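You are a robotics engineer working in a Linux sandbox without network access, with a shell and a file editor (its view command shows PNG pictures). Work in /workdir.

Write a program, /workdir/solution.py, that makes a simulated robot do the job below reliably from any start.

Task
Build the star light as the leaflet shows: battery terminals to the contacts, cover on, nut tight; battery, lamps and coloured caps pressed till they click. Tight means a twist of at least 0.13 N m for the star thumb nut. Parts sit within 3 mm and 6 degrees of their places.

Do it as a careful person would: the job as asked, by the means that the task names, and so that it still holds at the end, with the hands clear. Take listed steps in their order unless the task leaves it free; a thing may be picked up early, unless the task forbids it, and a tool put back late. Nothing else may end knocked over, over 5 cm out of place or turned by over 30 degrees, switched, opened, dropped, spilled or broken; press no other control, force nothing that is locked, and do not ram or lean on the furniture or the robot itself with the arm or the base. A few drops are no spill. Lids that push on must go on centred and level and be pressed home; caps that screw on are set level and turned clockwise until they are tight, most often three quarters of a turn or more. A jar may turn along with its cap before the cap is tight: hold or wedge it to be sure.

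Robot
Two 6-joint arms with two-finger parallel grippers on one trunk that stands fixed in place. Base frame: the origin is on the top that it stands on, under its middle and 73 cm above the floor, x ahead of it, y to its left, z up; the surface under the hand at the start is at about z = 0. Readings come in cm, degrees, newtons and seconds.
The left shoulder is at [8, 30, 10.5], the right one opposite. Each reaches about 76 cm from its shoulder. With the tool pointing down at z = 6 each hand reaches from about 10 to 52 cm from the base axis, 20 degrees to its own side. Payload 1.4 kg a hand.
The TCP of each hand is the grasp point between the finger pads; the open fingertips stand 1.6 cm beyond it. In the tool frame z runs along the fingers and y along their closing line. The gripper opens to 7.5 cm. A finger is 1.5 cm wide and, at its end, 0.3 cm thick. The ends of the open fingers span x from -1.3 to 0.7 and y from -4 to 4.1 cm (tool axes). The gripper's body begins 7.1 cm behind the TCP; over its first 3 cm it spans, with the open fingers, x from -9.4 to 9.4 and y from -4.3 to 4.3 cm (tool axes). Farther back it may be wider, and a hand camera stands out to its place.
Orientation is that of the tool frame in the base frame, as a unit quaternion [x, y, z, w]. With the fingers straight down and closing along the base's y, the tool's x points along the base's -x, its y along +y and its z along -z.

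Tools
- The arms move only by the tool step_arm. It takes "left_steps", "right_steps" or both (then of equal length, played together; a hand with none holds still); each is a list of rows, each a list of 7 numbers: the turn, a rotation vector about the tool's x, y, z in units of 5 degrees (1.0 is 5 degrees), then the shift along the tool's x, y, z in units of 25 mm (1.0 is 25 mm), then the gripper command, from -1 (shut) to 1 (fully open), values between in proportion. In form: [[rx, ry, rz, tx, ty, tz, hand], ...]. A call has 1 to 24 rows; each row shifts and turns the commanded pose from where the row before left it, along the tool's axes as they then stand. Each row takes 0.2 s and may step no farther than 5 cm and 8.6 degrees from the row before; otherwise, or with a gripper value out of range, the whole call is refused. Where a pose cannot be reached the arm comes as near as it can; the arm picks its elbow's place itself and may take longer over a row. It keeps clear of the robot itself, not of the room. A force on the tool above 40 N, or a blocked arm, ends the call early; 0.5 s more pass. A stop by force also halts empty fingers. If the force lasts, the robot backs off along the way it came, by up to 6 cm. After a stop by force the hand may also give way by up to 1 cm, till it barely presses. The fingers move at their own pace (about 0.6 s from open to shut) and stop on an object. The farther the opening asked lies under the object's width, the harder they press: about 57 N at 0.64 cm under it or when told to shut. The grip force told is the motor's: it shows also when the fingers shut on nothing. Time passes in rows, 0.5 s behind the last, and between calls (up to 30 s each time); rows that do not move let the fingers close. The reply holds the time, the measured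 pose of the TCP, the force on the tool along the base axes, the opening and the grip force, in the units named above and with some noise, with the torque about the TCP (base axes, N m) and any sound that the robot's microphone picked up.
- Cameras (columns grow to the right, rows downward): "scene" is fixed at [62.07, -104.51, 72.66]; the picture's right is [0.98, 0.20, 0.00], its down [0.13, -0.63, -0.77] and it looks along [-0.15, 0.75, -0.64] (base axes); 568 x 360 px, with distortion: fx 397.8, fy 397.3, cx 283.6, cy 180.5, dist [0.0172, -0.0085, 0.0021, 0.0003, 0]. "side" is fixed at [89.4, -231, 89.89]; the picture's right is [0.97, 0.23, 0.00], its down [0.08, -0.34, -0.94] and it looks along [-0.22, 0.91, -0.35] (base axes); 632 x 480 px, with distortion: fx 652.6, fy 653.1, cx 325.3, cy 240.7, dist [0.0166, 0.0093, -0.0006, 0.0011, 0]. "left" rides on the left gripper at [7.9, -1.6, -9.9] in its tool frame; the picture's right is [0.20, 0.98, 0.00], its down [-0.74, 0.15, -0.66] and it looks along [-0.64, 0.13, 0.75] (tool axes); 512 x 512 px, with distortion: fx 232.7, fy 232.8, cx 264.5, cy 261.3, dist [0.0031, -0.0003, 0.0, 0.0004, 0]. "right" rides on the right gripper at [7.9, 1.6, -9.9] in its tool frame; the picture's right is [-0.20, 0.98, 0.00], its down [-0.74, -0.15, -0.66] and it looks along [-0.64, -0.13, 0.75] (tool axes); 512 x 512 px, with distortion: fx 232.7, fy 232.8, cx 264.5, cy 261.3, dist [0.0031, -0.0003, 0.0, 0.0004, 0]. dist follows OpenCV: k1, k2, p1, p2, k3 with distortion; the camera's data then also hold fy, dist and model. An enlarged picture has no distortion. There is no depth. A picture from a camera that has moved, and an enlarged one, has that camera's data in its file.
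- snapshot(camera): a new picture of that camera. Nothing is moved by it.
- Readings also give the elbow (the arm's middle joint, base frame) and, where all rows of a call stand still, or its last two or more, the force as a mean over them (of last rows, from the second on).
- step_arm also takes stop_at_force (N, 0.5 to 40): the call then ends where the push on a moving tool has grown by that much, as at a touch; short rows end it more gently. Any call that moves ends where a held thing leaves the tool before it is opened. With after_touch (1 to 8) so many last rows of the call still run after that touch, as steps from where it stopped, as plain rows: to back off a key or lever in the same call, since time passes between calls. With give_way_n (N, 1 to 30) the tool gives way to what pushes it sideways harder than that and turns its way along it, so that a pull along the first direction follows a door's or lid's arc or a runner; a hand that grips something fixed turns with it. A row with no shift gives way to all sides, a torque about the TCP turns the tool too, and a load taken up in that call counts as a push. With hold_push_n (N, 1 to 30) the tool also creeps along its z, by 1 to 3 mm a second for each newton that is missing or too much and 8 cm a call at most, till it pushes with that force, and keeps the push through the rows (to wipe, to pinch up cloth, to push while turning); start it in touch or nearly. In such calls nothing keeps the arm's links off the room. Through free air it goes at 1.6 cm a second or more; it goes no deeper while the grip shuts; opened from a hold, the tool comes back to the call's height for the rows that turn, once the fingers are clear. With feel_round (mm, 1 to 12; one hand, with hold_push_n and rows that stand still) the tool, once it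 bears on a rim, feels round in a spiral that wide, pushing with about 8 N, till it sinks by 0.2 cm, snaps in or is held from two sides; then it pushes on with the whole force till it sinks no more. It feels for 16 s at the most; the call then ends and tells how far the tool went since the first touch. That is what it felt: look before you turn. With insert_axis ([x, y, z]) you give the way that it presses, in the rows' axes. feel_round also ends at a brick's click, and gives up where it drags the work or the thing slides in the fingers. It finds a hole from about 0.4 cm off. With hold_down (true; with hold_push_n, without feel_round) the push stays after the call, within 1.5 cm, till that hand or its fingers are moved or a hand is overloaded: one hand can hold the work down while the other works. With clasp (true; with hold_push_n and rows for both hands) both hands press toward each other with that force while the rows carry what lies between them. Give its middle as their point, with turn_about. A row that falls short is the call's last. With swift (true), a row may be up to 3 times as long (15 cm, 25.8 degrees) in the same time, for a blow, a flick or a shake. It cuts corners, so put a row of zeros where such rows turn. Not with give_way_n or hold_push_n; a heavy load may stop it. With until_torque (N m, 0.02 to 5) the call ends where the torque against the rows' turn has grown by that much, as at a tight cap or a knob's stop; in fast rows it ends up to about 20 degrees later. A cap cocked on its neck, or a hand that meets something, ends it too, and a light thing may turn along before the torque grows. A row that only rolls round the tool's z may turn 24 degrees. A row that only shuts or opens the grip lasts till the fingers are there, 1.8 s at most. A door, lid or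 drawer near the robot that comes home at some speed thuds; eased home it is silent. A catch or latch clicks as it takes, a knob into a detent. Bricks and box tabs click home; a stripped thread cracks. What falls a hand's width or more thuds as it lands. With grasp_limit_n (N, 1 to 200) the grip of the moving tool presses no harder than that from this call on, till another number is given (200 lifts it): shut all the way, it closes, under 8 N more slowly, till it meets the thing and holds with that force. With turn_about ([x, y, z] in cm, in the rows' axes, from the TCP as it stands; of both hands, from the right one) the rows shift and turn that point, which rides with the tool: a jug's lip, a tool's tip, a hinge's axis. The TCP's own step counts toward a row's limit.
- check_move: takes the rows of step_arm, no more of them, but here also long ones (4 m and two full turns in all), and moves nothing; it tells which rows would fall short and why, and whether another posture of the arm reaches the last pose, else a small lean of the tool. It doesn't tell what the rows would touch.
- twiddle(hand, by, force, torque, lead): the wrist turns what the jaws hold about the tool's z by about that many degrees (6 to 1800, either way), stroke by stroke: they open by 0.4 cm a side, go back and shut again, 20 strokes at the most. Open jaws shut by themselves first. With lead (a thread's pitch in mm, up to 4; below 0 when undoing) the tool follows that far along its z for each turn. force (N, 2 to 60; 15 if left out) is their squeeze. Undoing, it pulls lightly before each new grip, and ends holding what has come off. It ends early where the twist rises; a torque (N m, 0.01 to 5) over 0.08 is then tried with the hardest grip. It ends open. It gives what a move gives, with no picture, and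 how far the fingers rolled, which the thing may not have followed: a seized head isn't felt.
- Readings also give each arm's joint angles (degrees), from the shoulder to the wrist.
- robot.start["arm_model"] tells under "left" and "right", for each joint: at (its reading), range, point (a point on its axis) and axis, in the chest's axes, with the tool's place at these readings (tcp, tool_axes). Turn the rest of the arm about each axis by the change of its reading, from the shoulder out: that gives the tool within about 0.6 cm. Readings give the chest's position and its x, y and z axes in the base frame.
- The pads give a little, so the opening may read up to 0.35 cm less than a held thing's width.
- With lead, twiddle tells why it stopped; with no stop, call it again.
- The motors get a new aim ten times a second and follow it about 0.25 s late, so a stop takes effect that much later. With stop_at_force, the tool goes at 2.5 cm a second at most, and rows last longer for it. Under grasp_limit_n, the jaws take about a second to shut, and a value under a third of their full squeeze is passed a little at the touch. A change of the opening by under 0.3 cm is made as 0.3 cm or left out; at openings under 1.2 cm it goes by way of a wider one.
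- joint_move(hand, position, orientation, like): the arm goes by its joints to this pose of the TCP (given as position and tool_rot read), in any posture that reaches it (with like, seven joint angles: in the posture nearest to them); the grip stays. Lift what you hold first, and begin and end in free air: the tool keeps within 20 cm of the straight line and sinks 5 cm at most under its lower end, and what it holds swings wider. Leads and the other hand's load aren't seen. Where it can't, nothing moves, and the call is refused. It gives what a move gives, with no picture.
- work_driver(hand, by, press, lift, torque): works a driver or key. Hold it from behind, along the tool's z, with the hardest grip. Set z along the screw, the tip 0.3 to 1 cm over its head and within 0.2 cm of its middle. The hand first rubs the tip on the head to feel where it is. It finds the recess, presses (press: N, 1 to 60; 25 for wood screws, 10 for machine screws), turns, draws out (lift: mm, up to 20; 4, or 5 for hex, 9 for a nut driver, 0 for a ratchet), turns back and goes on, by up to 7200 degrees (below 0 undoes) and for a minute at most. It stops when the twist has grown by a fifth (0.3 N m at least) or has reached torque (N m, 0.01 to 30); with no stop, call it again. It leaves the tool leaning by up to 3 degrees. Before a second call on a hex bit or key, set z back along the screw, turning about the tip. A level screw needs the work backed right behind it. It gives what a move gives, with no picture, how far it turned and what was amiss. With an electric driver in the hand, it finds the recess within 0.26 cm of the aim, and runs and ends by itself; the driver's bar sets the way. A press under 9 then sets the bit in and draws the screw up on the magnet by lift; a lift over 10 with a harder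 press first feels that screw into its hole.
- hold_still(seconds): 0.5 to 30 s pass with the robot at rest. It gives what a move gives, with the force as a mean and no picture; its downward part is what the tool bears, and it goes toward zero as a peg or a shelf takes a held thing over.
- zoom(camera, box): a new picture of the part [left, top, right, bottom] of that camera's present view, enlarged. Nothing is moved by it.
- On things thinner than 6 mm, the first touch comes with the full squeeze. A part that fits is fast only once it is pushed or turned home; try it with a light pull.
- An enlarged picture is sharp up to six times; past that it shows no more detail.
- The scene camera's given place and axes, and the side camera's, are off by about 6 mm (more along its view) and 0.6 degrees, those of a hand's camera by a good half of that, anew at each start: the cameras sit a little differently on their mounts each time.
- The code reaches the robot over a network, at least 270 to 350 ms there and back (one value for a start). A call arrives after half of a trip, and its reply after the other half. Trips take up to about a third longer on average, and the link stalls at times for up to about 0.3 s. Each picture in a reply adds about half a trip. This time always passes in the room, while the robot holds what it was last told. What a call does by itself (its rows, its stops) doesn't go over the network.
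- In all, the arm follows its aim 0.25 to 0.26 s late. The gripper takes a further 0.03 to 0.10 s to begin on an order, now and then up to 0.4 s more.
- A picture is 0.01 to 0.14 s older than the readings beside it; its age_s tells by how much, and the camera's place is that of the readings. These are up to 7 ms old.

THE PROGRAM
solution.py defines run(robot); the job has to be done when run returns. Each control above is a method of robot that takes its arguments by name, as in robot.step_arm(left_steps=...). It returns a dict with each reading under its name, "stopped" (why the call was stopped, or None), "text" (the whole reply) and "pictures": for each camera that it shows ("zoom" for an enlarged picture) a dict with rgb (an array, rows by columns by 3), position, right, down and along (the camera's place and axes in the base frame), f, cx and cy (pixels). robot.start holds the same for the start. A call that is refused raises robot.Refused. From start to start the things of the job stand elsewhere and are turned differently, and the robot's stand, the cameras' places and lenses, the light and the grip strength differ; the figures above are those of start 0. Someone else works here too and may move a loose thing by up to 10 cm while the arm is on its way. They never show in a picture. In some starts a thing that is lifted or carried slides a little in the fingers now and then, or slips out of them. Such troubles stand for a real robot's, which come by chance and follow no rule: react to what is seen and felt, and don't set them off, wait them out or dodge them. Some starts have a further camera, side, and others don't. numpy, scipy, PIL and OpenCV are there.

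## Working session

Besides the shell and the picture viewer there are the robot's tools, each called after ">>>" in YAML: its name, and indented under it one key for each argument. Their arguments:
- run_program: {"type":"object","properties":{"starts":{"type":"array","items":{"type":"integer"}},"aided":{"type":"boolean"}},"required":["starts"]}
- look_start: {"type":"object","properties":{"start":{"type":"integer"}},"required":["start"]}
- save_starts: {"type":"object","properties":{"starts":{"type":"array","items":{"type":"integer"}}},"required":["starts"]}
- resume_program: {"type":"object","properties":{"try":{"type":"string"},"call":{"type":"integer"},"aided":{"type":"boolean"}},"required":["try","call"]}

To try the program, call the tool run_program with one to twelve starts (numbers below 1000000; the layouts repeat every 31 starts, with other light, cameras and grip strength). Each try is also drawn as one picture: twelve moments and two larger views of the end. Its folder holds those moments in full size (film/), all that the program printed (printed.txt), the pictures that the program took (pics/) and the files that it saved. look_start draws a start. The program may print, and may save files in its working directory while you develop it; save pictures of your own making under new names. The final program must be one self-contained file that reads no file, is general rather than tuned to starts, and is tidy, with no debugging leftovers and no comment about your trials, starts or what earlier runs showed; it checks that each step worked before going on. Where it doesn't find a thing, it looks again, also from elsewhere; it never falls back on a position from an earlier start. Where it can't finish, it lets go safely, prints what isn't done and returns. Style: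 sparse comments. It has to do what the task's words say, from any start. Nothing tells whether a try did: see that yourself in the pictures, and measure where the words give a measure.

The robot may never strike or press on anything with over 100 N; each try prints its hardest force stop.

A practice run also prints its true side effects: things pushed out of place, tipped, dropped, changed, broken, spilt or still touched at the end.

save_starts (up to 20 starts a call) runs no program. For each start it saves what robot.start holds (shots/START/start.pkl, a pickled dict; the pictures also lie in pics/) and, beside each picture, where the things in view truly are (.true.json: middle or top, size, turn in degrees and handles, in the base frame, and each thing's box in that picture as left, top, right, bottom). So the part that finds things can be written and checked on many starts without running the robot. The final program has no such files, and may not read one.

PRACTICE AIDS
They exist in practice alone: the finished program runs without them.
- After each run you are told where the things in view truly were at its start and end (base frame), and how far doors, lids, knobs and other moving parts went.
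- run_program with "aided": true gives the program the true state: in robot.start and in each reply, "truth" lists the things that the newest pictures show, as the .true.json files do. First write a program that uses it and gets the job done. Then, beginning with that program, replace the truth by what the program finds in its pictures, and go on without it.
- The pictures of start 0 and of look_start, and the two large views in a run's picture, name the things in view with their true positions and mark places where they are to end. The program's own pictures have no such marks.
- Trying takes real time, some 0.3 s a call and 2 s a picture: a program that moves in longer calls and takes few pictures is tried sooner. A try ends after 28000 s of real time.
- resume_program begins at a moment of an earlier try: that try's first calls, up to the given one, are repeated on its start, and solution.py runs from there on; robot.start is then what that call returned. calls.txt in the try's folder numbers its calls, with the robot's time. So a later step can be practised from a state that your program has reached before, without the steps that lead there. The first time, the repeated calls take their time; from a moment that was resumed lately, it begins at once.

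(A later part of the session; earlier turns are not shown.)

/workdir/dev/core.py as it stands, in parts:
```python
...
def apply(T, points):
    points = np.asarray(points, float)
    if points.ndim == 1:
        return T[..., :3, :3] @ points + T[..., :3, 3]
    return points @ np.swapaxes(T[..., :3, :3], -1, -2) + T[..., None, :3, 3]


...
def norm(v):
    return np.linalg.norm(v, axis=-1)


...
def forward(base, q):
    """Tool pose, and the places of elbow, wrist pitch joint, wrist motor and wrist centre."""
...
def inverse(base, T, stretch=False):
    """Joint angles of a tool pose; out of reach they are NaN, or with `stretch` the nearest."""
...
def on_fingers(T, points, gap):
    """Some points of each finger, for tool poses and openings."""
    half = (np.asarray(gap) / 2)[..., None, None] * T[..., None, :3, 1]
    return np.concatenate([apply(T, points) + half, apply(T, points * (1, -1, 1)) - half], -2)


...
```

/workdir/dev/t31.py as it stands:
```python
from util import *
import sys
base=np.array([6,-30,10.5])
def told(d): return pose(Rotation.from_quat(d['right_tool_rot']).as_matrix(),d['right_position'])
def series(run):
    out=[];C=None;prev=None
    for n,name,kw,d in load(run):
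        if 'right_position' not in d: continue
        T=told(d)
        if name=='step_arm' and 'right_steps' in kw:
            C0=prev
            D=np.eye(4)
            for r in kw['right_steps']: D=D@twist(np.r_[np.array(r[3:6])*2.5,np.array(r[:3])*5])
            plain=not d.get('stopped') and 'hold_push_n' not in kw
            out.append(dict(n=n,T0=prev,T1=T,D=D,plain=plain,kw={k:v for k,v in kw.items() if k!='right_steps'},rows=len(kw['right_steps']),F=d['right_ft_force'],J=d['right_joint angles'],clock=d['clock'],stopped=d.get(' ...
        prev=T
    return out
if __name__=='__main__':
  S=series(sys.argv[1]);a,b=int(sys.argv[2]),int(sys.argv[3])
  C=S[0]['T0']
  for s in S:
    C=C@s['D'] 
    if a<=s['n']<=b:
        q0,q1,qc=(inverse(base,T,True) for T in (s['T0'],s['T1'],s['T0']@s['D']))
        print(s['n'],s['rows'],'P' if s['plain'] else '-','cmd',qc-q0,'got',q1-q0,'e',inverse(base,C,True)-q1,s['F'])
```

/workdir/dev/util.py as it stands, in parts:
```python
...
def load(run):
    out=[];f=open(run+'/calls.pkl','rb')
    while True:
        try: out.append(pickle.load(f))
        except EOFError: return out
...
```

```bash
cd /workdir && ./L 022_start17 | grep -B9 -A1 "TROUBLE" | head -42 | cut -c1-200; ./L 022_start4 '^.249 ' | head -24 | cut -c1-150
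```

```text
[289 599s] confirm lamp 0.57 0.57 [ 0.01 0. 0.18 1.61 -0.06 0.02] [-23.89 -13.45 1.82] [-0.69 0.73 0.01]
[289 599s] plan lamp 6.9 open 3.17 width 1.57 False tool z [-0.49 -0.14 -0.86] y [ 0.26 -0.96 0. ] [-0. 0.16 0.12 8.6 7.19 -5.15]
[290 604s] lower 2.2 [-0.36 0.28 4.73] [-5.56 -5.69 2.78] [ 1.8 -0.2 0.4]
[291 605s] lower 1.1 [-0.37 0.35 4.7 ] [-5.33 -5.61 2.68] [3.1 0.5 0.3]
[292 606s] lower 0.5 [-0.37 0.35 4.69] [-5.33 -5.61 2.68] [1.9 0.5 0.6]
[293 607s] lower+ [-0.37 0.35 4.69] [-5.33 -5.61 2.68]
[294 608s] lower+ [-0.37 0.34 4.69] [-5.33 -5.61 2.68]
[295 609s] lower+ [-0.37 0.34 4.69] [-5.33 -5.61 2.68]
[298 612s] at grip [-0.37 0.34 4.68] [-5.33 -5.61 2.68] [ 1.7 -0.4 0.5]
[298 612s] TROUBLE the fingers met something above the lamp
[300 616s] CHOOSE lamp [10.62 6.78 6.71 11.87]
--
[404 813s] confirm lamp 0.7 0.68 [ 0.1 -0.02 -0.14 -1.21 -0.32 -0.01] [-24.05 -13.43 1.74] [-0.69 0.73 0.01]
[404 813s] plan lamp 6.4 open 3.17 width 1.57 False tool z [-0.23 -0.06 -0.97] y [-0.27 0.96 -0. ] [ 0.17 0.07 0.1 0.06 -1.78 -0.22]
[405 820s] lower 2.2 [ 0.1 -0.18 5.05] [0.38 1.54 0.14] [-0.1 -0.3 1.3]
[406 821s] lower 1.1 [ 0.11 -0.14 4.97] [0.24 1.46 0.11] [-0.4 0. 1.5]
[407 822s] lower 0.5 [ 0.11 -0.14 4.96] [0.24 1.46 0.11] [-0.5 -0.1 1. ]
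[408 823s] lower+ [ 0.1 -0.15 4.96] [0.24 1.46 0.11]
[409 824s] lower+ [ 0.1 -0.15 4.95] [0.24 1.46 0.11]
[410 826s] lower+ [ 0.1 -0.15 4.95] [0.24 1.46 0.11]
[413 829s] at grip [ 0.09 -0.16 4.94] [0.34 1.44 0.24] [-0.7 0.4 1.6]
[413 829s] TROUBLE the fingers met something above the lamp
[415 832s] CHOOSE lamp [14.05 11.83]
--
[467 931s] confirm lamp 0.57 0.58 [ 0.1 0.02 -0.03 -1.87 -1.5 -0.18] [-24.13 -13.35 1.7 ] [-0.69 0.72 0.06]
[467 931s] plan lamp 9.2 open 3.17 width 1.57 False tool z [ 0.31 0.09 -0.95] y [-0.27 0.96 -0. ] [ 0.1 0.1 0.04 -0.06 -2.67 -0.18]
[468 935s] lower 2.2 [-0.1 -0.46 4.69] [ 0.59 2.38 -0.56] [ 1. -0.6 2.2]
[469 936s] lower 1.1 [-0.09 -0.47 4.51] [ 0.58 2.27 -0.56] [0.7 0.9 1.3]
[470 938s] lower 0.5 [-0.12 -0.46 4.5 ] [ 0.58 2.26 -0.56] [ 1.4 -0.8 0.1]
[471 939s] lower+ [-0.13 -0.46 4.5 ] [ 0.58 2.26 -0.56]
[472 940s] lower+ [-0.13 -0.46 4.5 ] [ 0.58 2.26 -0.56]
[473 941s] lower+ [-0.13 -0.46 4.5 ] [ 0.58 2.26 -0.56]
[476 944s] at grip [-0.13 -0.46 4.5 ] [ 0.58 2.26 -0.56] [ 1.1 -1.4 0.4]
[476 944s] TROUBLE the fingers met something above the lamp
[478 948s] CHOOSE lamp [17.31]
[481 953s] confirm lamp 0.68 0.66 [-0.05 -0.05 0.09 -0.12 0.52 0.02] [-24.03 -13.39 1.7 ] [-0.69 0.72 0.06]
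[481 953s] plan lamp 10.4 open 3.17 width 1.57 False tool z [-0.2 -0.06 -0.98] y [-0.28 0.96 -0. ] [ 0.41 -0.07 0.24 0.12 -24.49 -0.28]
[483 961s] lower 2.2 [0.16 0.11 5.04] [-0.97 -0.29 0.02] [0.4 2.5 2.3]
[484 962s] lower 1.1 [0.16 0.11 4.91] [-0.97 -0.29 0.02] [1.6 2. 2. ]
[485 963s] lower 0.5 [0.17 0.11 4.91] [-0.97 -0.3 0.02] [1. 0.1 1.6]
[486 964s] lower+ [0.17 0.11 4.9 ] [-0.97 -0.3 0.02]
[487 965s] lower+ [0.17 0.11 4.9 ] [-0.97 -0.3 0.02]
[249 498s] CHECKPOINT ['nut']
[249 498s] bring lamp [(inf), (0.9), (1.4), (0.7), (1.6)] [ 0.67 -0.24 -0.7 ]
[252 504s] in hand lamp 0.43 0.3 [ 0.09 0.01 0.01 -0.01 0.23 0. ] at [-0.02 0.01 1.33] 1.44
[252 504s] or 0.56 0.43 [ 0.18 -0.04 0.16 8.15 8.58 -25.6 ]
[254 504s] sight 0.85 705 [ 0.23 0.44 -0.09 -0.33 -0.17 0.91]
[255 507s] lower 1.7750000000000001 [-0.02 -0.15 1.64] [-0.81 -0.12 -0.06] [-2.9 -2.3 0.5]
[256 508s] lower 1.35 [0.05 0.05 1.41] [-0.72 -0.17 -0.03] [-2. -3.3 1.2]
[257 509s] sink 0.8 [0.07 0.11 1.12] 1.26 [-2.8 4.3 5.1]
[258 510s] STOP step_arm stopped in row 1 (right hand): the force on the tool changed by as much as was asked; the commanded pose now lies on the row'
[258 510s] sink 0.4 [0.15 0.14 1.18] 1.19 [-3.4 -3.7 0.5]
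[259 512s] sunk [0.21 0.11 1.15] 1.31 [-6.5 5.5 6. ]
[260 517s] STOP step_arm stopped in row 3 (right hand): it sank and bears again, or is held from two sides; the commanded pose is now the measured one
[260 517s] felt [ 0.26 -0.01 0.55] 0.59 [-0.5 0.5 1.4]
[263 522s] CHECKPOINT ['nut']
[266 526s] sight 0.77 941 [ 0.29 0.37 -0.12 -0.06 -0.43 0.65]
[266 526s] sits lamp 0.0 0.0 [0. 0. 0. 0. 0. 0.]
[267 526s] confirm lamp 0.0 0.17 [0. 0. 0. 0. 0. 0.] [-4.86 -6.85 4.22] [0. 0. 1.]
[267 526s] TROUBLE the lamp does not sit right
[271 534s] survey [ 38.58 0.61 90.17 82.15 110.3 -20.62] ['lamp']
[272 534s] cand lamp [-11.29 12.52 1.67] lamp 0.13 2
[273 534s] cand lamp [-14.74 -4.16 1.67] lamp 0.54 2
[273 534s] CHECKPOINT ['nut']
[273 534s] CHOOSE lamp [3.68 9.22 2.41 9.24 8.31]
[276 546s] confirm lamp 0.44 0.34 [ 0.34 0.02 -0.18 1.34 -0.17 0.01] [-17.74 19.95 0.44] [-1. 0. 0.]
```

```bash
cd /workdir/dev && export OMP_NUM_THREADS=1 && cat > t33.py <<'EOF'
from t31 import *
seen=set()
for run in sorted(glob.glob('../runs/02[12]_start*')):
    last=-9
    for n,name,kw,d in load(run):
        ks=[k for k in d if 'reach' in k]
        if ks:
            if n-last>3:
                T=told(d);q=inverse(base,T,True);L=forward(base,q)[1]
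                H=apply(T,HOUSING);F=on_fingers(T,np.vstack([ROOT,BLADE]),d['right_grip_width'])
                dd=lambda P:(round(norm((P-base)[:,:2]).min(),1),round(P[norm((P-base)[:,:2]).argmin(),2],1))
                print(run[8:],n,q.round(),'housing',dd(H),'fingers',dd(F),'mast',norm(L[1:,:2]).min().round(1),norm(H[:,:2]).min().round(1),ks[0][:40],str(d[ks[0]])[:130] if not seen else '');seen.add(1)
            last=n
for n,name,kw,d in load('../runs/022_start17'):
    if kw.get('grasp_limit_n') and norm((told(d)[:3,3]-base)[:2])<22:
        T=told(d);q=inverse(base,T,True);H=apply(T,HOUSING);F=on_fingers(T,np.vstack([ROOT,BLADE]),3.2);print('ok',n,q.round(),dd(H),dd(F))
    if n==291: print(d['text'][-700:])
EOF
python3 t33.py | sed 's/np.float64//g'
```

```text
021_start3 351 [ 70.  64.  16.  80. 130.  73.] housing ((47.8), (25.7)) fingers ((49.1), (14.1)) mast 27.6 26.3 right hand out of reach, approached as f row 2 (row 2: the arm can't take that pose from this posture; short by 0.4 cm and 0.0 degrees)
021_start3 431 [ 38.  47.  14.  70. 133.  73.] housing ((42.1), (39.4)) fingers ((45.8), (35.5)) mast 37.9 39.1 right hand out of reach, approached as f 
021_start9 154 [ 86. -10. 138.  48. 140.  93.] housing ((17.6), (19.4)) fingers ((17.8), (8.4)) mast 8.8 5.1 right hand out of reach, approached as f 
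021_start9 168 [ 85. -10. 138.  49. 140.  93.] housing ((17.3), (9.6)) fingers ((17.4), (8.3)) mast 8.9 5.5 right hand out of reach, approached as f 
021_start9 182 [ 85.  -9. 137.  49. 140.  92.] housing ((17.6), (9.7)) fingers ((17.7), (8.4)) mast 8.8 5.3 right hand out of reach, approached as f 
021_start9 292 [ 86. -11. 138.  47. 140.  91.] housing ((17.4), (19.3)) fingers ((17.6), (8.3)) mast 8.8 5.4 right hand out of reach, approached as f 
021_start9 316 [ 85. -11. 140.  45. 139.  91.] housing ((17.1), (18.6)) fingers ((17.5), (7.6)) mast 9.1 5.4 right hand out of reach, approached as f 
021_start9 320 [ 85.  -9. 140.  44. 139.  91.] housing ((17.4), (8.4)) fingers ((17.5), (7.1)) mast 9.0 5.5 right hand out of reach, approached as f 
021_start9 338 [ 85. -11. 138.  47. 139.  90.] housing ((17.4), (19.4)) fingers ((17.6), (8.3)) mast 8.9 5.5 right hand out of reach, approached as f 
021_start9 361 [ 85. -12. 140.  46. 139.  90.] housing ((17.1), (19.2)) fingers ((17.5), (8.1)) mast 9.0 5.4 right hand out of reach, approached as f 
021_start9 384 [ 85. -11. 139.  46. 139.  90.] housing ((17.3), (19.2)) fingers ((17.6), (8.1)) mast 9.1 5.5 right hand out of reach, approached as f 
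021_start9 409 [ 85. -10. 138.  47. 139.  90.] housing ((17.5), (19.3)) fingers ((17.7), (8.3)) mast 9.0 5.3 right hand out of reach, approached as f 
022_start17 36 [ 76. -20. 136.  66.  86.  62.] housing ((11.2), (13.3)) fingers ((9.4), (11.5)) mast 14.0 10.8 right hand out of reach, approached as f 
022_start17 290 [  47.  -21.  136.   83.   59. -108.] housing ((8.7), (14.7)) fingers ((8.2), (11.9)) mast 24.9 14.7 right hand out of reach, approached as f 
022_start17 405 [ 36. -28. 140.  76.  79.  64.] housing ((7.5), (14.7)) fingers ((7.1), (12.5)) mast 27.9 13.2 right hand out of reach, approached as f 
022_start17 468 [ 80. -31. 137.  80. 108. 109.] housing ((7.8), (16.9)) fingers ((7.5), (14.1)) mast 15.1 9.2 right hand out of reach, approached as f 
022_start17 483 [ 39. -31. 140.  75.  82.  68.] housing ((7.6), (14.8)) fingers ((7.3), (12.6)) mast 27.0 12.6 right hand out of reach, approached as f 
022_start17 498 [107. -37. 141.  72. 102. -45.] housing ((6.1), (16.1)) fingers ((6.2), (14.0)) mast 13.4 11.2 right hand out of reach, approached as f 
022_start6 42 [118. -52. 152.  59. 117. -41.] housing ((5.3), (18.7)) fingers ((6.6), (10.4)) mast 17.6 11.8 right hand out of reach, approached as f 
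ok 42 [ 80. -21. 143.  57.  91.  67.] ((11.4), (12.1)) ((11.2), (10.0))
ok 56 [ 38.  -8. 134.  56.  93.  64.] ((15.0), (10.1)) ((14.7), (8.4))
: 0.0
left_joint angles: [-40.1, -0.2, 0.0, 80.2, 70.2, 90.0, 0.1]
left_elbow: [7.51, 31.2, 36.89]
right_position: [10.14, -18.37, 7.37]
right_tool_rot: [0.921, -0.249, -0.3, -0.008]
right_ft_force: [3.1, 0.5, 0.3]
right_torque: [-0.01, 0.06, 0.03]
right_grip_width: 3.17
right_grasp_force: 0.1
right_joint angles: [46.9, -21.6, 0.0, 135.7, 83.1, 59.2, -107.6]
right_elbow: [0.69, -35.59, 35.09]
right hand out of reach, approached as far as the arm can: row 1 (row 1: the arm would meet the robot's body; short by 0.6 cm and 1.0 degrees)
right joints allow a turn about the tool's z of: [70.0, -10.0]
chest position: [0.01, 0.01, 10.5]
chest axes: [[1.0, 0.0, 0.0], [0.0, 1.0, 0.0], [0.0, 0.0, 1.0]]
ok 308 [ 49.  10. 120.  62.  85.  32.] ((17.5), (15.6)) ((18.5), (8.1))
ok 323 [ 80. -24. 151.  46. 138.  79.] ((11.7), (8.6)) ((12.1), (7.3))
ok 375 [ 83. -36. 159.  21. 123.  36.] ((11.1), (16.7)) ((14.9), (7.3))
ok 438 [ 24. -26. 150.  43.  54. -69.] ((11.8), (9.1)) ((12.3), (7.5))
ok 516 [ 70.   3. 131.  66.  90.  10.] ((7.8), (16.5)) ((11.5), (1.8))
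ok 531 [  17.  -24.  153.   63.   43. -105.] ((7.6), (7.7)) ((7.5), (6.5))
```

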